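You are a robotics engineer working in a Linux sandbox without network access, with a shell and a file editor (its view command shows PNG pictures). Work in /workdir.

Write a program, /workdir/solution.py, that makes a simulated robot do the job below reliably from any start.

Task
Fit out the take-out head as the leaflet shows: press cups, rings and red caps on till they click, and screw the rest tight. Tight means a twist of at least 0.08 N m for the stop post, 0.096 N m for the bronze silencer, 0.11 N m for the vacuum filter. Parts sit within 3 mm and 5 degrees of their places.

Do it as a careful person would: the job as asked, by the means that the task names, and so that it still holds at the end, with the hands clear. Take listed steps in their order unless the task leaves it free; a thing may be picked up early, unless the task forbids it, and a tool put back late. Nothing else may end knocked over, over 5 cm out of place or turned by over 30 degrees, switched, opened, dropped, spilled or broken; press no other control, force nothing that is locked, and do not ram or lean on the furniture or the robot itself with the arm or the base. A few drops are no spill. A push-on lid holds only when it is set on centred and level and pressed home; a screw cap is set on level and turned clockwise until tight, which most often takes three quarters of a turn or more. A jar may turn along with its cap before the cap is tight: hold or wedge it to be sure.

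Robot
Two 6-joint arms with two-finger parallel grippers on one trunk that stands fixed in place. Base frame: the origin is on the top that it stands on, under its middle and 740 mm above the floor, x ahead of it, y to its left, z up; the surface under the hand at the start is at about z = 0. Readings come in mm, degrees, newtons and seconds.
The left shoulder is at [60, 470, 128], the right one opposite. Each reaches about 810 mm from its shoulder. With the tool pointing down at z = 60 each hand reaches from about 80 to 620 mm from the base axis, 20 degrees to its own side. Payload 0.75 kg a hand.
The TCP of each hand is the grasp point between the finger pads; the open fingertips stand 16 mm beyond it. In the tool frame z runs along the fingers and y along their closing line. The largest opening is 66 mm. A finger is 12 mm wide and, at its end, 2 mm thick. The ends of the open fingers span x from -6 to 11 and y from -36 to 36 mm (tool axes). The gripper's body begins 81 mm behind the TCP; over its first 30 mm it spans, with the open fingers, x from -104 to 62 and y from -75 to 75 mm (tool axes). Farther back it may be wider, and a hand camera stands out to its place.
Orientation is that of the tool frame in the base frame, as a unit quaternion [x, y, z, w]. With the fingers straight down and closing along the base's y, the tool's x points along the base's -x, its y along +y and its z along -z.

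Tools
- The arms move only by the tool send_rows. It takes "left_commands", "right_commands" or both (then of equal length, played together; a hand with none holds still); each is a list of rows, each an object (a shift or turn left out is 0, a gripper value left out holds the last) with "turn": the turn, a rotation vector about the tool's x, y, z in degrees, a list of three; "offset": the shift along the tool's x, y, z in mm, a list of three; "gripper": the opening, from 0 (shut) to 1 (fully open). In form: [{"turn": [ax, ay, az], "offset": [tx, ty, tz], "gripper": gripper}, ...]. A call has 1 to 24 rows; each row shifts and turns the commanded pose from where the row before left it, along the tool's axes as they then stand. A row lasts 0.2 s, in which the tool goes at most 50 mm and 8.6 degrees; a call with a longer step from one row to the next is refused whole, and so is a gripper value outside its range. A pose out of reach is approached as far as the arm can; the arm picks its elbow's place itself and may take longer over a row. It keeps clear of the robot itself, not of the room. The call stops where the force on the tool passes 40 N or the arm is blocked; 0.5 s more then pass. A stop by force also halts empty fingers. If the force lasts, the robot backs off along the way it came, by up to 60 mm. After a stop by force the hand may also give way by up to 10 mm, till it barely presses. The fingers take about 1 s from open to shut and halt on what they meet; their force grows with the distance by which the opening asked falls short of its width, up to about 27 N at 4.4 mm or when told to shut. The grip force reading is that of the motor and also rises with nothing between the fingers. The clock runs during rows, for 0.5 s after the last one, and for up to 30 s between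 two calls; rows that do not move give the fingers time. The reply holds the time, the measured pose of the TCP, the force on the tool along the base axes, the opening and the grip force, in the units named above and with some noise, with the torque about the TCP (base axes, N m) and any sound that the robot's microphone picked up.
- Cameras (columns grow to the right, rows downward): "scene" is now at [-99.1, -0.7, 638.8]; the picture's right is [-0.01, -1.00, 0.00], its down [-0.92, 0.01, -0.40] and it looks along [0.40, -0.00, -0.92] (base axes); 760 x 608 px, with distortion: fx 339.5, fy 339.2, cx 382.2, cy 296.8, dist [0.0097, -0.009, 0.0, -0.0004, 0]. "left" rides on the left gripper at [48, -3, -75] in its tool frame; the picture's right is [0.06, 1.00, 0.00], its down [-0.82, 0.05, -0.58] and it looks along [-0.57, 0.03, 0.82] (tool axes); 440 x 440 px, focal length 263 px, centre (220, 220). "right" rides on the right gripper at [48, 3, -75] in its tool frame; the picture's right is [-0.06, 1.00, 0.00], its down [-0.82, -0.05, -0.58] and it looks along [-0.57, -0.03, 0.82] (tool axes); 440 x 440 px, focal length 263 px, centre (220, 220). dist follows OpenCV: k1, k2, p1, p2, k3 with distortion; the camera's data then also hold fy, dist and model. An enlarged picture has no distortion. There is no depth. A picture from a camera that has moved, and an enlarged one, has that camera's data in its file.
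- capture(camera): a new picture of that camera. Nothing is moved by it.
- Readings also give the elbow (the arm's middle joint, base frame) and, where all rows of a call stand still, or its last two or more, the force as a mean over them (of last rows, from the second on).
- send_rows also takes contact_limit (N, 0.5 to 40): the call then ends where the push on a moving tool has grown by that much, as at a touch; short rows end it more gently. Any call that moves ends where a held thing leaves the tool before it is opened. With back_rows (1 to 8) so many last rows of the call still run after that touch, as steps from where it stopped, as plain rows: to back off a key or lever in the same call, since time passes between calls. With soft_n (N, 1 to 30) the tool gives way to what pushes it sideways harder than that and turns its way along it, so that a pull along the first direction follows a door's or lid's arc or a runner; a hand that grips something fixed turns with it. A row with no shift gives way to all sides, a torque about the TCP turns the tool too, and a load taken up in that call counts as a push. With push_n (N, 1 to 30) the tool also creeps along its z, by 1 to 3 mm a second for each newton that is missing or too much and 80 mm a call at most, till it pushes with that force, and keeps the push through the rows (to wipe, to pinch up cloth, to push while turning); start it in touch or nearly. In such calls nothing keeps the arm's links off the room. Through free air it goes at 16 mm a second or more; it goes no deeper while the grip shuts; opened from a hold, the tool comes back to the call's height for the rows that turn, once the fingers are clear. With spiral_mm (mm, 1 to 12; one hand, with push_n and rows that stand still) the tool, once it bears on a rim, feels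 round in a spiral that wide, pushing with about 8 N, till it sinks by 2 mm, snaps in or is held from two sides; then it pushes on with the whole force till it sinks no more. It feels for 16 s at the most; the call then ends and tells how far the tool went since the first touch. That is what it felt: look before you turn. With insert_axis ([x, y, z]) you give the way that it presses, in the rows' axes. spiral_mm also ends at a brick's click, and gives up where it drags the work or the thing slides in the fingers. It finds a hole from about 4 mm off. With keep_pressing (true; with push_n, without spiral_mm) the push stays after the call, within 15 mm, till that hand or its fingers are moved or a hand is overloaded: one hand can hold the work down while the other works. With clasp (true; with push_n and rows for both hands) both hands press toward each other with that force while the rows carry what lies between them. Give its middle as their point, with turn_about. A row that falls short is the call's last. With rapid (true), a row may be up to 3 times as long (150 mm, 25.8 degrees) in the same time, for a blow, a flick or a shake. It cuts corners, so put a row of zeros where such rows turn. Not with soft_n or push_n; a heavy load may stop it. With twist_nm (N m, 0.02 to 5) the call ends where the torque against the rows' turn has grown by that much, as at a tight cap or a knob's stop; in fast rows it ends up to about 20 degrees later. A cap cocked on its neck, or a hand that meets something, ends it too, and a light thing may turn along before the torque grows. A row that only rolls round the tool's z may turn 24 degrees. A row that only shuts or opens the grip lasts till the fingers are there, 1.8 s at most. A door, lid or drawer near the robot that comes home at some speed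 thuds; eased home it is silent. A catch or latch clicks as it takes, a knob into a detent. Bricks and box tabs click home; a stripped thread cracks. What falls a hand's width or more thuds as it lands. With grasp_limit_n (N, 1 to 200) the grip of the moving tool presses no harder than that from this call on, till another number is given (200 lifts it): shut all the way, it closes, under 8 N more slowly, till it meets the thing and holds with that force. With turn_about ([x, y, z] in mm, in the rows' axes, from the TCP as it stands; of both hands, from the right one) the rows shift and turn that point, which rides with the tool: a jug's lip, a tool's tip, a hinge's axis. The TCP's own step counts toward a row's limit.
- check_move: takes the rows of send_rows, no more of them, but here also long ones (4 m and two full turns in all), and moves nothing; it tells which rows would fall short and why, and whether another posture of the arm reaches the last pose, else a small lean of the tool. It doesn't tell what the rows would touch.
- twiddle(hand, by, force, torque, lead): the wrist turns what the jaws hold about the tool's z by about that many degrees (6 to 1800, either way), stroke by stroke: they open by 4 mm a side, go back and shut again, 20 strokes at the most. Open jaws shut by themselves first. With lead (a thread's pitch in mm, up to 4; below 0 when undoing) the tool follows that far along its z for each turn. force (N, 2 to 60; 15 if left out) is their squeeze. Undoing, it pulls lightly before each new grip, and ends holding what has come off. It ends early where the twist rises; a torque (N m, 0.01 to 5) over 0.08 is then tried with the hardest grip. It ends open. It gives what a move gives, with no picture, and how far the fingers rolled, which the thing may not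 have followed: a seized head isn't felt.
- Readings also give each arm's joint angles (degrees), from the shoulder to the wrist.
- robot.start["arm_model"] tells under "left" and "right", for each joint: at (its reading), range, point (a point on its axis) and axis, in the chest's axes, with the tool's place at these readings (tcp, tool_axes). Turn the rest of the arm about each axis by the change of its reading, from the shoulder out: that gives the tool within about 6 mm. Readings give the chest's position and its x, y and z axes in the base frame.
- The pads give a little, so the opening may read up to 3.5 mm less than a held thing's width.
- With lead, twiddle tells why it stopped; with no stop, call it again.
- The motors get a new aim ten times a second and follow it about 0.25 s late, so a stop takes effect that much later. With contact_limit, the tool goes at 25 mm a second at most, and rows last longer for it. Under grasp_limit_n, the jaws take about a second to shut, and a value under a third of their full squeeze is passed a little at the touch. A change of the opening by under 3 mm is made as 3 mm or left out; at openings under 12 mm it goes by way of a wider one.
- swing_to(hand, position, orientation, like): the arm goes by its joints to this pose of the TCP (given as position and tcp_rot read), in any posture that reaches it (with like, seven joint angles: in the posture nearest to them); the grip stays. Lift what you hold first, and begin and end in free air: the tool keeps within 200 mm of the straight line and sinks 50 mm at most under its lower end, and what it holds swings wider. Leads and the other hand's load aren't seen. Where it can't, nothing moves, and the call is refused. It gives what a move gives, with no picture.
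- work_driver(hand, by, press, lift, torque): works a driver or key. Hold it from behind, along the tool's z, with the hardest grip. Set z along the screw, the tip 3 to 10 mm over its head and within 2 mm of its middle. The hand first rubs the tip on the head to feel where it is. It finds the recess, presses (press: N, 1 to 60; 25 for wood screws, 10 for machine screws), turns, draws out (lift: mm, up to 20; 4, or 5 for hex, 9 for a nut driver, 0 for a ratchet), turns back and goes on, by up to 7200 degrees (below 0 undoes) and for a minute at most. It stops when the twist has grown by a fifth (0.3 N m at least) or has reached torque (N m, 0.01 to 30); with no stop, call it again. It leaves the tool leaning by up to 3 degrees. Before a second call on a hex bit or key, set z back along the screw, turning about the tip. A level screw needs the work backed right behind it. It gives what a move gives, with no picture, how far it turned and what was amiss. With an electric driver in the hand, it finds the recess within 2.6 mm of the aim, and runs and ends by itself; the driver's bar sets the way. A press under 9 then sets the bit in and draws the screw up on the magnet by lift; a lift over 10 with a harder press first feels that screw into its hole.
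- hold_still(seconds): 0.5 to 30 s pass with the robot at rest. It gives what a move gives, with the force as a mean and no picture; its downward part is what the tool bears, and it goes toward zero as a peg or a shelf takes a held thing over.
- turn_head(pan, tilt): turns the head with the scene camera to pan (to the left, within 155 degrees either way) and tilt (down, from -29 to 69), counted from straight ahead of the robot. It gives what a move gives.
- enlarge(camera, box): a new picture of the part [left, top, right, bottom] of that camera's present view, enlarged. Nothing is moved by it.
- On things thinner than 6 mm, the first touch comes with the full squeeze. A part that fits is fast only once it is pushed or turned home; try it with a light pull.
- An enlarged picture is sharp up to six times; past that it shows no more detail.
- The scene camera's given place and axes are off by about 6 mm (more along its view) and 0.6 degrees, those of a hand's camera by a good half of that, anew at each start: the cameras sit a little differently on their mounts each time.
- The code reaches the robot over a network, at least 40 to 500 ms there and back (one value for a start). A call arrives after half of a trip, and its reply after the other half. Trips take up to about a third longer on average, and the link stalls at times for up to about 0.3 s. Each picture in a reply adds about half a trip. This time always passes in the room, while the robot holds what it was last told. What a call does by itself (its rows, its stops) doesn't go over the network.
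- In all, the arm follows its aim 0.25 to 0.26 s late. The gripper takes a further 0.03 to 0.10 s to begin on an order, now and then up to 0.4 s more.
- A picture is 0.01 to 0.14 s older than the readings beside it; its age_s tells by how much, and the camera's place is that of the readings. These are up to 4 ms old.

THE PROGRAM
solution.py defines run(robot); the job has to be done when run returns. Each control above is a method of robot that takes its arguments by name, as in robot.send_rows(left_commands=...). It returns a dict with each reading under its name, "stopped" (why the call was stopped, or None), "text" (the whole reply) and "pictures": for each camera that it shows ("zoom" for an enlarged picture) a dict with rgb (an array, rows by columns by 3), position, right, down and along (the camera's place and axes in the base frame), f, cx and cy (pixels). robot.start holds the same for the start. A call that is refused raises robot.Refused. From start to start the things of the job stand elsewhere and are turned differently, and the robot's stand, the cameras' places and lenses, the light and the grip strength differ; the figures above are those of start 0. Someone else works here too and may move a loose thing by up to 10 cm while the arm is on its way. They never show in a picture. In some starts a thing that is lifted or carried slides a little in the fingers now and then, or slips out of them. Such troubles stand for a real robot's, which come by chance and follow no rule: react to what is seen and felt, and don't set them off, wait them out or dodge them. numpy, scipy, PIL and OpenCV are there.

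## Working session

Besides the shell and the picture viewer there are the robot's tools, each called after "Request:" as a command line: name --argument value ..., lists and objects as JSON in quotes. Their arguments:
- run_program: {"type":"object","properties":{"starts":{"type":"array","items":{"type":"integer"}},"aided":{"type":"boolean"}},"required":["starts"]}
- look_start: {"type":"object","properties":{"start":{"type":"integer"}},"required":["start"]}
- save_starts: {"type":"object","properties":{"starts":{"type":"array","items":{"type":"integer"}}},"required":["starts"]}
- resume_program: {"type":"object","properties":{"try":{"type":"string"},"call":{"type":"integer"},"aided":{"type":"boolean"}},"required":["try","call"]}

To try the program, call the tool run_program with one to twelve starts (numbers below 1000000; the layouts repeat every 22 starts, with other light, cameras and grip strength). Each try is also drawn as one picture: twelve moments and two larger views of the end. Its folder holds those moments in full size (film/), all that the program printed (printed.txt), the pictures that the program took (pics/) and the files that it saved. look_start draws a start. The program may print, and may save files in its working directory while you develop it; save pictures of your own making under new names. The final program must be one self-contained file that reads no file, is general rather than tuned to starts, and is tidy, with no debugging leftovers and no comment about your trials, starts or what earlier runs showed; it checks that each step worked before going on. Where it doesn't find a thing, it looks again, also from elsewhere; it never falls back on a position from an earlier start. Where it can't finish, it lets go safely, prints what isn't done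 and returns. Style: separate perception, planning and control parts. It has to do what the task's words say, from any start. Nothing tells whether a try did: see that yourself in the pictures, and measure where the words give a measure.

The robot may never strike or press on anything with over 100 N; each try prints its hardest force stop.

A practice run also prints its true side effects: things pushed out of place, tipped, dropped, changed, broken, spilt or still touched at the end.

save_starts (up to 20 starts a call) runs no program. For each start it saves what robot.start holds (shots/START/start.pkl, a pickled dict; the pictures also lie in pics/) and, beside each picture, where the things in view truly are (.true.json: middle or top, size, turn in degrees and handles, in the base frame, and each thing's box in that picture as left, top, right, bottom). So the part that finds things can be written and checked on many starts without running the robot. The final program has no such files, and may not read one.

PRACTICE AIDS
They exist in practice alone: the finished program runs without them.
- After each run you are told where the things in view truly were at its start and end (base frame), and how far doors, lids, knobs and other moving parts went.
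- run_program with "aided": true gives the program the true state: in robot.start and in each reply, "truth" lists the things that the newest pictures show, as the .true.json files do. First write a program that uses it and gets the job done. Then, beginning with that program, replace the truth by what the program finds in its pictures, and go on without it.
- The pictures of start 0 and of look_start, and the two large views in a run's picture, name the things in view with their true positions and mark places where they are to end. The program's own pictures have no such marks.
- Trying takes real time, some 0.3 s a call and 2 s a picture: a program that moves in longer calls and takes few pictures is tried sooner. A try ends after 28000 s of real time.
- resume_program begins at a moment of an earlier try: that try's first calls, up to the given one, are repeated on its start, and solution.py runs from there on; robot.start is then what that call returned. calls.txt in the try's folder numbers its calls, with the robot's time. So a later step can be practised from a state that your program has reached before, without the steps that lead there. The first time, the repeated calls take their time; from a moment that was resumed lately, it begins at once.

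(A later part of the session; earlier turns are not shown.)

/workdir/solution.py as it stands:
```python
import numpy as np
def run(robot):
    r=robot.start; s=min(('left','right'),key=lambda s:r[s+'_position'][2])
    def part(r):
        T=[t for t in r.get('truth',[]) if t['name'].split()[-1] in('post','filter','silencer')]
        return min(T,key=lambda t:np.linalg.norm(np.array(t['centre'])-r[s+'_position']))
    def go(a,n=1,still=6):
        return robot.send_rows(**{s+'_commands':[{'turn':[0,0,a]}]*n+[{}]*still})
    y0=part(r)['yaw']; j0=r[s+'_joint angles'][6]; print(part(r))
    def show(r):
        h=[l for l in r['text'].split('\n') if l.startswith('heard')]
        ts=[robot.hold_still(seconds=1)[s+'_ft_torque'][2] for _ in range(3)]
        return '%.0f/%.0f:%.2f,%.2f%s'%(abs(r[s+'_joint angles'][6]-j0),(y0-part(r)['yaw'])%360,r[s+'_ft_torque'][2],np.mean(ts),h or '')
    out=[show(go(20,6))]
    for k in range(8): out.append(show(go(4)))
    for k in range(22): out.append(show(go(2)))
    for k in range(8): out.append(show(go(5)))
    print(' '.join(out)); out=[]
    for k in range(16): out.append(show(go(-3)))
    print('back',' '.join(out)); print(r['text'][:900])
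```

```bash
cd /workdir; cat src/g_job.py; cat b.sh; cat dev/dbg.py
```

```text
class Job:
    ATTEMPTS = 7

    def __init__(self, robot):
        self.robot, self.eyes = robot, Eyes(robot)
        self.calibration = self.eyes.calibration
        self.arms = [Arm(robot, side, self.calibration) for side in SIDES]
        self.setbacks = 0

    # Getting about

    def travel(self, arm, goal):
        """Takes a hand to this stance, or to travelling height above it, with the other hand out of the way."""
        if goal is not PARKED:
            self.make_room_for(arm)
        arm.rise_to(TRAVEL_HEIGHT)
        goal = np.r_[goal[:2], max(goal[2], TRAVEL_HEIGHT), goal[3:]]
        arm.glide(plan_route(Room(self.eyes), arm.chain, arm.shape, arm.stance, goal))

    def park(self, arm):
        if abs(arm.stance - PARKED)[:3].max() > 20:
            self.travel(arm, PARKED)

    def make_room_for(self, arm):
        for other in self.arms:
            if other is not arm:
                self.park(other)

    def hover(self, arm, tool):
        self.travel(arm, stance_of(arm.chain, tool))
        arm.settle(tool, 4, tries=3)

    def open_ways(self, ways):
        """Those of these ways down that their arms can go, each with its arm; first those with room to spare."""
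        for margin, clearance in ((8, 2), (4, 2), (0, -1)):
            for way in ways:
                if way.clearance > clearance:
                    arm, = (arm for arm in self.arms if arm.chain is way.chain)
                    self.make_room_for(arm)
                    if arm.can_descend(way.tool, margin):
                        yield arm, way

    def reachable(self, ways):
        """The best open way with its arm; after setbacks a later one, so as not to fail alike again."""
        found = list(islice(self.open_ways(ways), max(self.setbacks, 1)))
        if not found:
            raise Mishap('there is no clear way for a hand')
        return found[-1]

    def nearest_arm(self, point):
        return min(self.arms, key=lambda arm: distance_from(arm.chain, point))

    # Looking about

    def survey(self):
        for arm in self.arms:
            self.park(arm)
        self.eyes.survey()

    def search(self, kind):
        """Looks over the table with the hands' cameras for a part that the scene camera doesn't show."""
        for arm in self.arms:
            arm.grip(Arm.FULL_OPENING)
            for stance in plan_sweep(Room(self.eyes), arm.chain):
                self.travel(arm, stance)
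                self.eyes.sight_parts(self.eyes.hand_view(arm, close=False), carry(arm.tool, (-30, 0, 0)), 140)
                if self.eyes.loose(kind):
                    return
        raise Mishap(f'no loose {kind.name} is to be seen')

    def prepare(self):
        """Clears the view, then calibrates each arm on the plate."""
        for arm in self.arms:
            start = arm.stance
            arm.glide(stances_through([start, np.r_[CORRIDOR, start[1:]], PARKED]))
        self.eyes.survey()
        for arm in self.arms:
            good = 0
            for stance in plan_looks(Room(self.eyes), arm.chain, self.eyes.plate):
                self.travel(arm, stance)
                arm.settle(tools_at(arm.chain, stance)[0], 25, tries=1)
                good += self.eyes.sight_plate(self.eyes.hand_view(arm, calibrate=not good), lost=not good)
            if good < 2:
                raise Mishap(f'the {arm.side} camera does not find the plate')
        self.calibration.loosen(0)
        self.survey()

    # Handling a loose part

    def pick(self, part, seat):
        """Picks the part up with the arm that is best placed for it and for its seat. Gives that arm."""
        kind = part.kind
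        for _ in range(4):
            arm, way = self.reachable(plan_picks(Room(self.eyes, without=part), [arm.chain for arm in self.arms], part, seat))
            arm.grip(wide_opening(kind))
            self.hover(arm, raised(way.tool, 30) @ frame((0, 0, -30)))
            axis, part = part.pose[:3, 2], self.eyes.sight_around(self.eyes.hand_view(arm, close=False), part)
            grasp = grasp_of(arm.chain, part, way.roll, way.lean)
            if (norm(step_of(inv(way.tool) @ grasp)) < 15 and axis @ part.pose[:3, 2] > 0.9
                    and Room(self.eyes, without=part).clearance_above(grasp, arm.shape) > min(way.clearance - 2, 4)):
                break
        else:
            raise Mishap(f'there is no sure grasp of the {kind.name}')
        for _ in range(2):
            arm.settle(grasp, 1, rise=30, tries=4)
            self.eyes.sight_again(self.eyes.hand_view(arm, wide=False), part)
            grasp = grasp_of(arm.chain, part, way.roll, way.lean)
            if norm((grasp - arm.tool)[:3, 3]) < (1.4 if kind.twist else 2.2):
                break
        arm.grip(0)
        arm.held = held_by(arm.tool, part)
        if not arm.holds:
            raise Mishap(f'the fingers missed the {kind.name}')
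        self.eyes.parts.remove(part)
        arm.rise_to(TRAVEL_HEIGHT)
        self.check_hold(arm)
        return arm

    def check_hold(self, arm):
        if not arm.holds:
            raise Mishap(f'the {arm.held.kind.name} has slipped out of the fingers')

    def let_go(self, arm, kind):
        arm.ease()
        arm.held = None
        arm.grip(2 * kind.solid.radius + 10)

    def lower(self, arm, goal, depth=0.0):
        """Lets the tool sink without force till it rests on something or is at this height over the goal."""
        for _ in range(24):
            height = arm.height_over(goal)
            if height < depth + 0.3 or arm.clicked:
                break
            arm.bear(goal, sink=min(2.5 if height < 15 else 5, height - depth + 0.5))
            if arm.height_over(goal) > height - 0.5:
                break

    def set_down(self, arm, taker):
        """Puts the held part on a free place, as upright as can be, for the taker to pick up. Gives the part."""
        kind, tilt = arm.held.kind, resting_tilt(pivot_of(arm.held))
        _, way = self.reachable(plan_deposits(Room(self.eyes), self.eyes.plate, arm.chain, arm.held, taker.chain))
        self.hover(arm, raised(way.tool, 45))
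        self.check_hold(arm)
        seen = self.eyes.sight_held(self.eyes.hand_view(arm, wide=False), arm)
        goal = depositing(arm.chain, arm.held, way.place, way.roll, tilt)
        arm.settle(raised(goal, 5 if seen else 16), 2)
        arm.clicked = False
        self.lower(arm, goal, -4)
        self.let_go(arm, kind)
        self.eyes.parts.append(resting_at(arm.chain, kind, way.place, way.roll, tilt))
        arm.rise_to(TRAVEL_HEIGHT)
        return self.eyes.parts[-1]

    def fetch(self, site):
        """Gives an arm that holds a part for this site foot down, after standing it up or passing it over."""
        if not self.eyes.loose(site.kind):
            self.survey()
        if not self.eyes.loose(site.kind):
            self.search(site.kind)
        seat = self.eyes.seat(site)
        parts = sorted(self.eyes.loose(site.kind), key=lambda part: (not part.upright, norm(part.middle - seat)))
        part = parts[self.setbacks // 2 % len(parts)]
        for _ in range(7):
            arm = self.pick(part, seat)
            slanted = abs(pivot_of(arm.held)) > SLIGHT + 3
            if not slanted and distance_from(arm.chain, seat) <= REACH:
                return arm
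            part = self.set_down(arm, arm if slanted else self.nearest_arm(seat))
        raise Mishap(f'the {site.kind.name} does not get to where it is needed')

    # Working at a site

    def best_roll(self, arm, site, tool_for):
        return self.reachable(plan_seatings(Room(self.eyes, without=site), arm.chain, site.kind, tool_for))[1].roll

    def seating_roll(self, arm, site):
        return self.best_roll(arm, site, lambda roll: seating(arm.chain, arm.held, self.eyes.seat(site), roll))

    def look_at_held(self, arm, view):
        self.check_hold(arm)
        if not self.eyes.sight_held(view, arm) or abs(pivot_of(arm.held)) > SLIGHT + 8:
            raise Mishap(f'the {arm.held.kind.name} does not sit well in the fingers')

    def line_up(self, arm, site, roll):
        """Brings the held part just over its pin. Gives the tool's frame for the part in its seat."""
        kind = site.kind
        above = (CUP.seat + CUP.solid.height - RING.seat if kind is RING else kind.entry) + 1.5

        def goal():
            return seating(arm.chain, arm.held, self.eyes.seat(site), roll)

        self.hover(arm, raised(goal(), max(kind.entry + 35, above + 20)))
        view = self.eyes.hand_view(arm)
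        self.look_at_held(arm, view)
        self.calibration.loosen(2, arm.side)
        if not self.eyes.sight_plate(view):
            raise Mishap('the plate is not where it was')
        for _ in range(3):
            aimed = goal()
            arm.settle(raised(aimed, above), 0.6)
            self.look_at_held(arm, self.eyes.hand_view(arm, wide=False))
            if norm((goal() - aimed)[:2, 3]) < 0.7:
                break
        arm.clicked = False
        return goal()

    def gap_at(self, arm, site):
        self.calibration.loosen(3, arm.side)
        return self.eyes.sight_fitted(self.eyes.hand_view(arm), site)

    def come_back(self, arm, site, opening, goal, above=0.0):
        """Brings the fingers to a part that sits on its pin; the goal gives their frame for the part in its seat."""
        arm.grip(opening)
        self.hover(arm, raised(goal(), 45))
        gap = self.gap_at(arm, site)
        arm.settle(raised(goal(), gap + above), 0.6)
        arm.clicked = False

    def press(self, arm, goal, jam=np.inf):
        """Pushes harder and harder till the part clicks home. Gives up early if it stays above the jam's height."""
        self.lower(arm, goal)
        for force in range(2, 25, 2):
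            if arm.clicked or arm.stopped or arm.height_over(goal) < -4 or (force > 10 and arm.height_over(goal) > jam):
                break
            arm.bear(goal, sink=1, force=force)
        return arm.clicked or arm.height_over(goal) < jam

    def press_on(self, arm, site):
        roll = self.seating_roll(arm, site)
        for jam in (site.kind.entry - 4, site.kind.entry - 4, np.inf):
            if self.press(arm, self.line_up(arm, site, roll), jam):
                break
        site.filled = True
        self.let_go(arm, site.kind)
        return arm.clicked

    def press_again(self, arm, site):
        """Pushes with the fingertips on top of a part that sits on its pin. The third push counts without a click."""
        solid = site.kind.solid

        def tool_for(roll):
            return holding(arm.chain, self.eyes.seat(site) + (0, 0, solid.height), (3.5, 0, TIP), roll, 0)

        roll = self.best_roll(arm, site, tool_for)
        self.come_back(arm, site, 2 * solid.radius - 5.5 if solid.bore else 3, lambda: tool_for(roll), above=3)
        self.press(arm, tool_for(roll))
        arm.ease()
        return arm.clicked or self.setbacks > 2

    def stroke_at(self, arm, site):
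        return plan_stroke(Room(self.eyes, without=site), arm.chain, site.kind, self.eyes.seat(site))

    def screw_on(self, arm, site):
        stroke, centred = self.stroke_at(arm, site), is_centred(arm.held)
        roll = stroke[0] if centred else self.seating_roll(arm, site)
        for least_depth in (1.7, 1.7, 0.8):
            goal = self.line_up(arm, site, roll)
            self.lower(arm, goal)
            arm.bear(goal, sink=1, force=2)
            if arm.height_over(goal) < site.kind.entry - least_depth:
                break
        else:
            raise Mishap(f'the {site.kind.name} does not go onto its thread')
        centred, arm.held, site.filled = centred and is_centred(arm.held), None, True
        if centred:
            return self.tighten(arm, site.kind, *stroke)
        self.let_go(arm, site.kind)
        return self.screw_again(arm, site)

    def screw_again(self, arm, site):
        """Takes hold squarely of a part that sits on its pin, and tightens it."""
        stroke = self.stroke_at(arm, site)

        def goal():
            return grasp_of(arm.chain, Part(site.kind, frame(self.eyes.seat(site))), stroke[0], 0)

        self.come_back(arm, site, wide_opening(site.kind), goal)
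        arm.grip(0)
        arm.bear(goal(), sink=1, force=2)
        return self.tighten(arm, site.kind, *stroke)

    def regrip(self, arm, kind, roll):
        arm.grip(2 * kind.solid.radius + 9)
        arm.roll(arm.stance[3] - roll)
        arm.grip(0)

    def tighten(self, arm, kind, first, last):
        """Screws stroke by stroke till the twist rises, then on in small steps. Tells whether it got tight."""
        for stroke in range(int(1700 // (first - last)) + 1):
            if stroke:
                self.regrip(arm, kind, first)
            arm.roll(arm.stance[3] - last, twist_nm=kind.twist + 0.01)
            if arm.stopped:
                break
            if not stroke:
                arm.ease()
        if arm.stance[3] - last < 40:
            self.regrip(arm, kind, first)
        twists, ample = [], 3.2 * kind.twist
        while len(twists) < 8 and max(twists, default=0) < ample:
            arm.roll(5)
            twists.append(arm.twist)
        arm.grip(2 * kind.solid.radius + 10)
        return max(twists) >= ample or np.mean(twists[-4:]) > kind.twist + Arm.ROLL_FRICTION

    # The whole job

    def fit(self, site):
        screwed = site.kind.twist > 0
        if site.filled:
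            arm = self.nearest_arm(self.eyes.seat(site))
            home = (self.screw_again if screwed else self.press_again)(arm, site)
        else:
            arm = self.fetch(site)
            home = (self.screw_on if screwed else self.press_on)(arm, site)
        arm.rise_to(arm.tool[2, 3] + 45)
        site.done = self.gap_at(arm, site) < (2.5 if arm.clicked else 1.5) and home
        if not site.done:
            raise Mishap(f'the {site.kind.name} is not home')

    def stand_down(self):
        """Puts down whatever a hand still holds, and takes both out of the way."""
        for arm in self.arms:
            if arm.holds:
                self.set_down(arm, arm)
            arm.held = None
            if arm.shut:
                arm.grip(arm.opening + 10)
        for arm in self.arms:
            self.park(arm)

    def persist(self, step, *arguments):
        """Tries a step till it works, taking stock anew after each mishap."""
        for attempt in range(self.ATTEMPTS):
            self.setbacks = attempt
            try:
                if attempt:
                    self.stand_down()
                    self.eyes.survey()
                return step(*arguments)
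            except (Mishap, self.robot.Refused) as mishap:
                print(f'Setback: {mishap}')
        raise Mishap('no attempt is left')

    def do(self):
        self.persist(self.prepare)
        for site in self.eyes.sites:
            self.persist(self.fit, site)


def run(robot):
    job = Job(robot)
    for step in (job.do, job.stand_down):
        try:
            step()
        except (Mishap, robot.Refused) as trouble:
            print(f'Stopped: {trouble}')
    missing = [site.kind.name for site in job.eyes.sites if not site.done]
    print('Not done: ' + ', '.join(missing) if missing else 'The take-out head is fitted out.')
cd /workdir && cat src/*.py dev/dbg.py "$@" > solution.py && python3 -c "import ast;ast.parse(open('solution.py').read())"


import pickle, time, functools, traceback
np.set_printoptions(precision=2, suppress=True, linewidth=250)
LOG = []; TRACE = []; STATE = {}
def tr(*a): TRACE.append(' '.join(str(x) for x in a))
class Recorder:
    def __init__(s, robot): s._r = robot; s.start = robot.start; s.Refused = robot.Refused; LOG.append(('start', {}, robot.start))
    def __getattr__(s, name):
        def call(**kw):
            r = getattr(s._r, name)(**kw); LOG.append((name, kw, dict(r, pictures={c: dict(p, rgb=None) for c, p in (r.get('pictures') or {}).items()})))
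            if name == 'send_rows':
                t = [l for l in r['text'].split('\n') if not l.startswith(('left_', 'right_', 'left joints', 'right joints', 'chest', 'head ', 't:', 'stops so', 'truth'))]
                if t: tr('      >> #%d' % (len(LOG) - 1), [x[:150] for x in t])
            if 'truth' in r: STATE['truth'] = r['truth']
            return r
        return call
def wrap(cls, name, before=None, after=None):
    f = getattr(cls, name) if cls else globals()[name]
    @functools.wraps(f)
    def g(*a, **k):
        if before: tr('#%d' % len(LOG), name, before(*a, **k))
        r = f(*a, **k)
        if after: tr('   #%d' % (len(LOG) - 1), name, after(r, *a, **k))
        return r
    setattr(cls, name, g) if cls else globals().__setitem__(name, g)
FITS = []
_align = align
def align(pictures, outline, pose, *a, **k):
    f = _align(pictures, outline, pose, *a, **k); FITS.append((len(LOG) - 1, pictures, outline, pose, f)); del FITS[:-STATE.get('keep', 3)]; return f
def lastfit():
    _, _, _, p, f = FITS[-1]; return 'sup %.2f len %.0f m %.0f w %.2f step %s' % (f.support, f.length, f.match, f.width, step_of(inv(p) @ f.pose))
def pp(p): return '%s%s q%.2f %s' % (p.kind.name.split()[1], '' if p.upright else '(LY %.1f)' % p.pose[2, 2], p.quality, p.middle.round(1))
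wrap(Job, 'fit', before=lambda j, s: '=========== %s %s t=%.0f' % (s.kind.name, (s.x, s.y), [e[2]['t'] for e in LOG if 't' in e[2]][-1]))
wrap(Job, 'pick', before=lambda j, p, s: pp(p), after=lambda a, j, p, s: '%s w %.1f held %s pivot %.0f' % (a.side, a.opening, a.held.pose[:3, 3], pivot_of(a.held)))
wrap(Job, 'set_down', before=lambda j, a, t: '%s for %s' % (a.side, t.side), after=lambda r, *a: pp(r))
wrap(Job, 'reachable', after=lambda r, j, o: '%s roll %.0f lean %.0f place %s clr %.1f cost %.1f rank %d' % (r[0].side, r[1].roll, r[1].lean, r[1].place, r[1].clearance, r[1].cost, [x is r[1] for x in o].index(True)))
for _n in ('press_again', 'screw_again', 'search'): wrap(Job, _n, before=lambda *a: '')
wrap(None, 'plan_stroke', after=lambda r, *a: r)
wrap(None, 'plan_route', after=lambda r, room, ch, sh, s, g: 'n %d clr %.0f to %s' % (len(r), room.clearance(tools_at(ch, r), sh).min(), g.round()))
wrap(Eyes, 'survey', after=lambda r, e: 'plate %s leaflet %s\n      %s' % (e.calibration.state[30:], None if e.leaflet is None else step_of(e.leaflet)[[0, 1, 5]], '\n      '.join(map(pp, e.parts))))
wrap(Eyes, 'sight_plate', after=lambda r, e, v, *a, **k: '%s %s %s plate %s %s' % (v.camera, r, lastfit(), e.calibration.state[30:], e.calibration.offsets(v.camera) if v.camera != 'scene' else ''))
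wrap(Eyes, 'sight_fingers', after=lambda r, e, v, *a: lastfit())
wrap(Eyes, 'sight_around', after=lambda r, e, v, p: '%s moved %s n=%d' % (pp(r), r.middle - p.middle, len(e.parts)))
wrap(Eyes, 'sight_again', after=lambda r, e, v, p: pp(p) + ' ' + lastfit())
wrap(Eyes, 'sight_held', after=lambda r, e, v, a: '%s foot %s pivot %.1f %s' % (r, a.held.pose[:3, 3], pivot_of(a.held), lastfit()))
wrap(Eyes, 'sight_fitted', after=lambda r, e, v, s: 'gap %.2f %s' % (r, lastfit()))
wrap(Arm, 'settle', after=lambda r, a, g, *b, **k: 'miss %s drift %s' % (a.tool[:3, 3] - g[:3, 3], a.drift))
wrap(Arm, 'bear', after=lambda r, a, g, **k: '%s %s F %s w %.1f' % ({n: round(float(v), 1) for n, v in k.items()}, a.tool[:3, 3] - g[:3, 3], LOG[-1][2][a.side + '_force'], a.opening))
wrap(Arm, 'roll', after=lambda r, a, g, **k: '%.0f roll %.0f tz %.2f z %.1f w %.1f' % (g, a.stance[3], a.twist, a.tool[2, 3], a.opening))
_print = print
def print(*a): tr('PRINT', *a); _print(*a)
_run = run
def run(robot):
    t = time.process_time()
    try: _run(Recorder(robot))
    except Exception:
        tr(traceback.format_exc()); raise
    finally:
        _print('cpu %.0f s' % (time.process_time() - t))
        if not STATE.get('replay'):
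            open('trace.txt', 'w').write('\n'.join(TRACE) + '\n'); pickle.dump(LOG, open('log.pkl', 'wb'))
wrap(Eyes, 'sight_pole', after=lambda r, e, v: lastfit())
```

```bash
cd /workdir; cat src/a_geom.py src/b_things.py
```

```text
"""Fits out the take-out head: cups, rings and caps are pressed on, the rest is screwed tight.

The file has four parts: the models of the things and of the arms, perception, planning and control.
Lengths are in mm and angles in degrees; a frame is a 4 x 4 matrix.
"""
from dataclasses import dataclass
from itertools import islice

import cv2
import numpy as np
from scipy.spatial.transform import Rotation

# ======================================================================================================
# Geometry
# ======================================================================================================

inv = np.linalg.inv
norm = np.linalg.norm


def frame(position=(0, 0, 0), turn=(0, 0, 0)):
    """The frame with this origin and rotation vector."""
    result = np.eye(4)
    result[:3, :3] = cv2.Rodrigues(np.radians(np.array(turn, float)))[0]
    result[:3, 3] = position
    return result


def frame_of(axes, position):
    result = np.eye(4)
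    result[:3, :3] = Rotation.from_matrix(axes).as_matrix()
    result[:3, 3] = position
    return result


def nudge(step):
    """The frame for a six-vector of shift and turn."""
    return frame(step[:3], step[3:])


def step_of(pose):
    return np.r_[pose[:3, 3], Rotation.from_matrix(pose[:3, :3]).as_rotvec(degrees=True)]


def carry(pose, points):
    return np.asarray(points, float) @ pose[:3, :3].T + pose[:3, 3]


def raised(pose, height):
    return frame((0, 0, height)) @ pose


def between(start, end, share):
    pose = start @ frame(turn=step_of(inv(start) @ end)[3:] * share)
    pose[:3, 3] = start[:3, 3] + (end[:3, 3] - start[:3, 3]) * share
    return pose


def pointing_down(position, yaw):
    """The tool with its fingers down; at yaw 0 they close along y and the camera looks ahead."""
    return frame(position, (0, 0, yaw)) @ np.diag([-1.0, 1, -1, 1])


def yaw_of(tool):
    return np.degrees(np.arctan2(-tool[0, 1], tool[1, 1]))


def wrapped(angle):
    return (angle + 180) % 360 - 180


def unit(vectors):
    return vectors / np.maximum(norm(vectors, axis=-1, keepdims=True), 1e-9)


class Chain:
    """The six joints of an arm."""
    JOINTS = [0, 1, 3, 4, 5, 6]

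    def __init__(self, model, chest):
        self.rest = np.array(model['at'])[self.JOINTS]
        self.limits = np.array(model['range'])[self.JOINTS]
        self.points = carry(chest, np.array(model['point'])[self.JOINTS])
        self.axes = unit(np.array(model['axis'])[self.JOINTS]) @ chest[:3, :3].T
        self.tool = chest @ frame_of(np.array(model['tool_axes']).T, model['tcp'])
        self.shoulder = self.points[1]

    def solve(self, angles):
        """The tool's frame, its Jacobian (mm and degrees for each degree) and the joints' places."""
        pose, axes, points = np.eye(4), [], []
        for axis, point, angle in zip(self.axes, self.points, angles - self.rest):
            axes.append(pose[:3, :3] @ axis)
            points.append(carry(pose, point))
            link = frame(turn=axis * angle)
            link[:3, 3] = point - link[:3, :3] @ point
            pose = pose @ link
        pose, axes, points = pose @ self.tool, np.array(axes), np.array(points)
        return pose, np.vstack([np.radians(np.cross(axes, pose[:3, 3] - points).T), axes.T]), points

    def forward(self, angles):
        return self.solve(angles)[0]

    def inverse(self, goal, angles):
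        """The joint angles for this tool frame that lie nearest to the given ones."""
        angles = np.array(angles, float)
        for _ in range(30):
            pose, jacobian, _ = self.solve(angles)
            miss = np.r_[goal[:3, 3] - pose[:3, 3], step_of(goal @ inv(pose))[3:]]
            change = np.linalg.solve(jacobian.T @ jacobian + 1e-5 * np.eye(6), jacobian.T @ miss)
            angles += change * min(1, 25 / max(abs(change).max(), 1e-9))
            if abs(change).max() < 1e-3:
                break
        return angles


# ======================================================================================================
# The things of the job
# ======================================================================================================

def ramp(value, low, high):
    return np.clip((value - low) / (high - low), 0, 1)


# Each colour tells from 0 to 1 how well a tone fits it. A tone is log(r / g), log(b / g) and brightness.

def green(red, blue, light):
    return (ramp(-(red + blue) / 2, 0.06, 0.11) * ramp(-red, 0.02, 0.08) * ramp(blue, -0.55, -0.4)
            * ramp(-blue, -0.04, 0.03) * ramp(light, 15, 28))


def pale(red, blue, light):
    return ramp(abs(red + blue) / 2, 0.13, 0.08) * ramp(abs(red - blue), 0.35, 0.25) * ramp(light, 55, 80)


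def dark(red, blue, light):
    """Black that mirrors the table looks like the table in deep shadow, so both count half."""
    greenness = -(red + blue) / 2
    dim = ramp(light, 85, 62) * ramp(greenness * light, 13, 8)
    neutral = ramp(light, 140, 60) * ramp(greenness, 0.19, 0.13)
    return ramp(np.hypot(red, blue), 0.5, 0.3) * np.maximum(0.45 * dim, neutral)


def grey(red, blue, light):
    return ramp(abs(red + blue) / 2, 0.15, 0.09) * ramp(abs(red - blue), 0.4, 0.3)


def cup_blue(red, blue, light):
    return ramp(blue - red, 0.55, 0.85) * ramp(blue, 0.2, 0.35)


def cap_red(red, blue, light):
    return ramp(red, 0.5, 0.7) * ramp(blue, -0.5, -0.35)


def mirroring_red(red, blue, light):
    return ramp(red, 0.1, 0.6) * ramp(blue, -0.5, -0.35)


def brass(red, blue, light):
    return ramp(-blue, 0.33, 0.5) * ramp(red, -0.05, 0.08)


def bronze(red, blue, light):
    return brass(red, blue, light) * ramp(-blue, 1.4, 1.15)


def yellow(red, blue, light):
    return ramp(-blue, 0.85, 1.15) * ramp(red, -0.05, 0.08)


def dark_or_brass(red, blue, light):
    return np.maximum(dark(red, blue, light), brass(red, blue, light))


def mirroring_brass(red, blue, light):
    return ramp(-blue, 0.35, 0.5) * ramp(red - blue, 0.25, 0.4)


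@dataclass
class Edges:
    """Points on a body's outline with their outward normals, and the colours expected on either side."""
    points: np.ndarray
    normals: np.ndarray
    inside: object = None
    outside: object = None

    def where(self, keep):
        return Edges(self.points[keep], self.normals[keep], self.inside, self.outside)


def edges_along(points, tangents, outwards, eye, inside=None, outside=None):
    normals = unit(np.cross(tangents, eye - points))
    return Edges(points, normals * np.sign((normals * outwards).sum(1))[:, None], inside, outside)


class Solid:
    """A body turned about z, given by (radius, height) pairs from its foot up.

    Creases are circles that show on it. The foot is a height and the colour below it, None if that is
    no use for finding it. The bore is the radius and height of a hole through it. Where both ends have
    much the same shape, the foot is known by a dark groove at some height or by a socket in it.
    """

    def __init__(self, profile, colour=None, creases=(), foot=(-1, None), bore=None, groove=None, socket=False):
        self.profile, self.colour = np.array(profile, float), colour
        self.creases, self.foot, self.bore, self.groove, self.socket = creases, foot, bore, groove, socket
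        self.radius, self.height = self.profile.max(0)
        self.levels = np.union1d(self.profile[:, 1], np.linspace(self.profile[0, 1], self.height, 30))

    def radius_at(self, heights):
        return np.interp(heights, self.profile[:, 1], self.profile[:, 0], left=-9, right=-9)

    def hides(self, points, eye, margin, or_behind=False):
        """Whether the body, grown by the margin, lies on the way from each point to the eye."""
        rays = eye - points
        at_levels = (self.levels - points[:, 2:]) / np.where(abs(rays[:, 2:]) < 1e-6, 1e-6, rays[:, 2:])
        nearest = -(points[:, :2] * rays[:, :2]).sum(1) / np.maximum((rays[:, :2] ** 2).sum(1), 1e-6)
        shares = np.c_[at_levels, nearest]
        radii = np.c_[np.tile(self.radius_at(self.levels), (len(points), 1)),
                      self.radius_at(points[:, 2] + nearest * rays[:, 2])]
        hit = np.hypot(points[:, :1] + shares * rays[:, :1], points[:, 1:2] + shares * rays[:, 1:2]) < radii + margin
        return (hit if or_behind else hit & (shares > 2e-3)).any(1)

    @staticmethod
    def circle(radius, height, spacing):
        angles = np.linspace(0, 2 * np.pi, max(12, int(2 * np.pi * radius / spacing)), endpoint=False)
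        outwards = np.c_[np.cos(angles), np.sin(angles), 0 * angles]
        return outwards * radius + (0, 0, height), np.cross((0, 0, 1), outwards), outwards

    def silhouette(self, eye, spacing):
        pieces = []
        for radius, height in self.profile:
            points, tangents, _ = self.circle(radius, height, spacing)
            pieces.append((points, tangents, points - (0, 0, (self.height + self.profile[0, 1]) / 2)))
        for (low_r, low_z), (high_r, high_z) in zip(self.profile, self.profile[1:]):
            if high_z - low_z < 0.8:
                continue
            cosine = (low_r - (low_r - high_r) / (high_z - low_z) * (eye[2] - low_z)) / max(norm(eye[:2]), 1e-6)
            count = max(1, int((high_z - low_z) / spacing))
            for side in (1, -1) if abs(cosine) < 1 else ():
                angle = np.arctan2(eye[1], eye[0]) + side * np.arccos(cosine)
                outward = np.array([np.cos(angle), np.sin(angle), 0])
                along = outward * (high_r - low_r) + (0, 0, high_z - low_z)
                points = outward * low_r + (0, 0, low_z) + np.outer((np.arange(count) + 0.5) / count, along)
                pieces.append((points, np.tile(along, (count, 1)), np.tile(outward, (count, 1))))
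        edges = edges_along(*map(np.vstack, zip(*pieces)), eye, self.colour)
        return edges.where(~self.hides(edges.points, eye, -0.04, or_behind=True))

    def outline(self, eye, spacing):
        """All edges that show from the eye's place."""
        silhouette = self.silhouette(eye, spacing)
        low = (silhouette.points[:, 2] < self.foot[0]) & (eye[2] > 0 or self.foot[1] is not None)
        found = [silhouette.where(~low)]
        if self.foot[1]:
            found.append(Edges(silhouette.points[low], silhouette.normals[low], self.foot[1]))
        for crease in self.creases:
            edges = edges_along(*self.circle(*crease, spacing), eye)
            found.append(edges.where(~self.hides(edges.points, eye, -0.3)))
        if self.bore and abs(eye[2] - self.height / 2) > self.height + 0.6 * norm(eye[:2]):
            radius, top = self.bore
            mouth = top if eye[2] > 0 else 0
            for height in (0, top):
                edges = edges_along(*self.circle(radius, height, spacing), eye)
                crossing = edges.points + (eye - edges.points) * (mouth - height) / (eye[2] - height)
                found.append(edges.where(norm(crossing[:, :2], axis=1) < radius + 0.01))
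        return found

    def hull(self):
        return np.vstack([self.circle(radius, height, 4)[0] for radius, height in self.profile])

    def turned(self, angle):
        """The step that turns the body about y through its middle."""
        return frame((0, 0, self.height / 2), (0, angle, 0)) @ frame((0, 0, -self.height / 2))


@dataclass(eq=False)
class Kind:
    name: str
    solid: Solid
    mark: object        # the colour by which it is found
    pin: Solid          # what it goes on
    seat: float         # height of its foot when it is home
    entry: float        # how far above its seat it first meets its pin
    hold: float         # height of the fingertips above its foot in a grasp
    twist: float = 0.0  # N m that make it tight; 0 for a part that is pressed on
    squash: float = 1.0  # its width in a full grip as a share of its free width


PLATE_TOP, PLATE_BOTTOM, PLATE_HALF = 32.0, 20.0, np.array([55.6, 139.45])

CUP = Kind('suction cup', Solid([(8.5, 0), (8.5, 11), (10.5, 13.5), (7.5, 16), (10.5, 18.5), (7.5, 20), (11, 25)],
                                cup_blue, [(11, 25)]),
           cup_blue, Solid([(4, 39), (4, 48), (2.7, 50)], brass), seat=39, entry=11, hold=7.5, squash=0.7)
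RING = Kind('centring ring', Solid([(19.5, 0), (19.5, 35.5), (19, 36)], pale, foot=(7, None), bore=(14.3, 33), groove=6),
            pale, Solid([(14, 32), (14, 37.7), (12.7, 39)]), seat=32, entry=7, hold=17)
CAP = Kind('blanking cap', Solid([(7.5, 0), (7.5, 7), (7.75, 7.3), (7.75, 17), (7.5, 17.3), (7.5, 19), (6.5, 20)],
                                 mirroring_red, [(6.5, 20)], socket=True),
           cap_red, Solid([(3, 32), (3, 41), (1.7, 43)]), seat=32, entry=11, hold=8)
SILENCER = Kind('bronze silencer', Solid([(11, 0), (11, 7.5), (10.5, 7.8), (10.5, 21.7), (8, 35.8), (6, 38)],
                                         brass, [(6, 38), (8, 35.8), (10.5, 7.7)], foot=(8, mirroring_brass)),
                bronze, Solid([(4, 32), (4, 38), (3, 40)], brass), seat=32, entry=8, hold=13, twist=0.096)
FILTER = Kind('vacuum filter', Solid([(15, 0), (15.2, 9.5), (14.5, 10), (14.5, 36), (12, 40)],
                                     brass, [(12, 40), (14.6, 10)], foot=(10.5, dark_or_brass)),
              yellow, Solid([(6, 32), (6, 38), (5, 40)], brass), seat=32, entry=8, hold=14, twist=0.11)
POST = Kind('stop post', Solid([(9.5, 0), (9.5, 19), (9.75, 19.3), (9.75, 38), (9.5, 38.3), (9.5, 40), (8, 42)],
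                               dark, [(8, 42), (9.5, 40)], socket=True),
            dark, Solid([(3, 32), (3, 38), (2, 40)]), seat=32, entry=8, hold=13, twist=0.08)
KINDS = (CUP, RING, CAP, SILENCER, FILTER, POST)


@dataclass(eq=False)
class Site:
    """A place on the plate, in the plate's frame: x toward the row of pins, y along the rows."""
    kind: Kind
    x: float
    y: float
    filled: bool = False
    done: bool = False

    @property
    def base(self):
        return np.array([self.x, self.y, 0.0])

    @property
    def seat(self):
        return frame((self.x, self.y, self.kind.seat))


def leaflet_sites():
    """The places in the order of the leaflet's steps."""
    return ([Site(kind, -28, y) for kind in (CUP, RING) for y in (-102, -34, 34, 102)]
            + [Site(CAP, 36, -22), Site(CAP, 36, 22), Site(SILENCER, 36, -72), Site(FILTER, 36, 70),
               Site(POST, 36, -124), Site(POST, 36, 124)])


@dataclass(eq=False)
class Part:
    """A loose part; its frame has the origin in its foot and z along its axis."""
    kind: Kind
    pose: np.ndarray
    quality: float = 1.0

    @property
    def middle(self):
        return carry(self.pose, (0, 0, self.kind.solid.height / 2))

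    @property
    def upright(self):
        return self.pose[2, 2] > 0.9

    @property
    def lying(self):
        return abs(self.pose[2, 2]) < 0.7


LEAFLET_HALF, LEAFLET_TOP, LEAFLET_DEPTH = 210, np.array([142, 0, 265]), 193
POLE_FOOT = Solid([(48.5, 0), (48.5, 55)], grey)
POLE_BLOCKS, POLE_RADIUS = ((50, 68), (36, 112)), 16   # radius and top of each block
POLE_ENDS = np.array([(0, 0, 105), (-110, 0, 600.0)])


def box_points(xs, ys, zs):
    return np.stack(np.meshgrid(xs, ys, zs), -1).reshape(-1, 3).astype(float)


def plate_solids(sites):
    """The pins and fitted parts that show on the plate, each with its place."""
    ringed = {site.y for site in sites if site.kind is RING and site.filled}
    return [(site.kind.solid, site.seat[:3, 3]) if site.filled else (site.kind.pin, site.base)
            for site in sites if not (site.kind is CUP and site.y in ringed)]


def plate_outline(sites, eye, spacing):
    solids = plate_solids(sites)
    rim = []
    for axis, side in ((0, 1), (0, -1), (1, 1), (1, -1)):
        outward, along, length = np.eye(3)[axis] * side, np.eye(3)[1 - axis], PLATE_HALF[1 - axis] - 4
        if eye @ outward < PLATE_HALF[axis] - 3:
            points = outward * PLATE_HALF[axis] + (0, 0, PLATE_TOP) + np.outer(np.arange(-length, length, 2 * spacing), along)
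            rim.append(edges_along(points, along, outward, eye, grey, green))
    groups = [(None, edges) for edges in rim]
    for index, (solid, place) in enumerate(solids):
        for edges in solid.outline(eye - place, spacing):
            edges.points = edges.points + place
            groups.append((index, edges.where(edges.points[:, 2] > place[2] + solid.profile[0, 1] + 0.5)))
    points = np.vstack([edges.points for _, edges in groups])
    owners = np.concatenate([np.full(len(edges.points), -1 if owner is None else owner) for owner, edges in groups])
    hidden = np.zeros(len(points), bool)
    for index, (solid, place) in enumerate(solids):
        near = (owners != index) & (norm((points - place)[:, :2], axis=1) < solid.radius + 2 * solid.height)
        hidden[near] |= solid.hides(points[near] - place, eye - place, 1.0)
    cuts = np.cumsum([len(edges.points) for _, edges in groups])[:-1]
    return [edges.where(~gone) for (_, edges), gone in zip(groups, np.split(hidden, cuts))]


def finger_outline(opening, eye):
    """The edges of both fingers that stand out in a hand camera's picture, in the tool frame."""
    found = []
    for side in (1, -1):
        near, far, outer, near_root, far_root = (np.array([x, side * (opening / 2 + y), z]) for x, y, z in (
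            (8.5, -0.1, 14.85), (-1.25, -0.1, 14.9), (8.5, 1.35, 14.85), (14.2, 15.7, -15), (-12.35, 3.1, -15)))
        for start, end, outward, count in ((near, far, -side, 6), (outer, near_root, side, 16), (far, far_root, -side, 16)):
            points = start + np.outer(np.linspace(0.15, 0.85, count), end - start)
            found.append(edges_along(points, end - start, np.array([0, outward, 0]), eye, dark))
    return found


def finger_hulls(opening):
    """Convex point sets in the tool frame that cover what the fingers hide from the hand's camera."""
    blade = [(9.5, -0.8, 16), (9.5, 2.5, 16), (-2.5, -0.8, 16), (-2.5, 2.5, 16), (-25, 5, -45), (22, 32, -45),
             (-25, 60, -45), (18, 4, -45), (-32, 6, -66), (18, 40, -60)]
    root = [(19, 14, -24), (19, 40, -30), (19, 60, -45), (-25, 6, -45), (-32, 6, -66), (18, 40, -60)]
    return [(np.array(points) + (0, opening / 2, 0)) * (1, side, 1) for points in (blade, root) for side in (1, -1)]


def plate_marks(sites, inset):
    """Points of the plate and of the table round it, with the colour that each should show and a weight."""
    def rim(grown, height):
        x, y = PLATE_HALF + grown
        return np.vstack([box_points((-x, x), np.linspace(-y, y, 12), height),
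                          box_points(np.linspace(-x, x, 6), (-y, y), height)])

    marks = [(rim(-inset, PLATE_TOP), grey, 1), (rim(inset, PLATE_TOP - 5), green, 1)]
    coloured = [(solid, place) for solid, place in plate_solids(sites) if solid.colour not in (None, pale)]
    return marks + [(solid.circle(0.6 * solid.radius, solid.height - 3, 9)[0] + place, solid.colour, 1 / len(coloured))
                    for solid, place in coloured]


def leaflet_marks():
    """The same for the leaflet, whose frame lies in the middle of its front edge with x pointing behind it."""
    up, ends = unit(LEAFLET_TOP), np.array([-LEAFLET_HALF, LEAFLET_HALF])
    edge, slope = box_points(0, np.linspace(*ends, 24), 0), np.outer(np.linspace(15, 280, 8), up)

    def sides(share):
        return np.vstack([slope + (0, end * share, 0) for end in ends])

    return [(edge + 8 * up, pale, 2), (edge - (10, 0, 0), green, 2), (sides(0.96), pale, 1), (sides(1.05), green, 1)]
```

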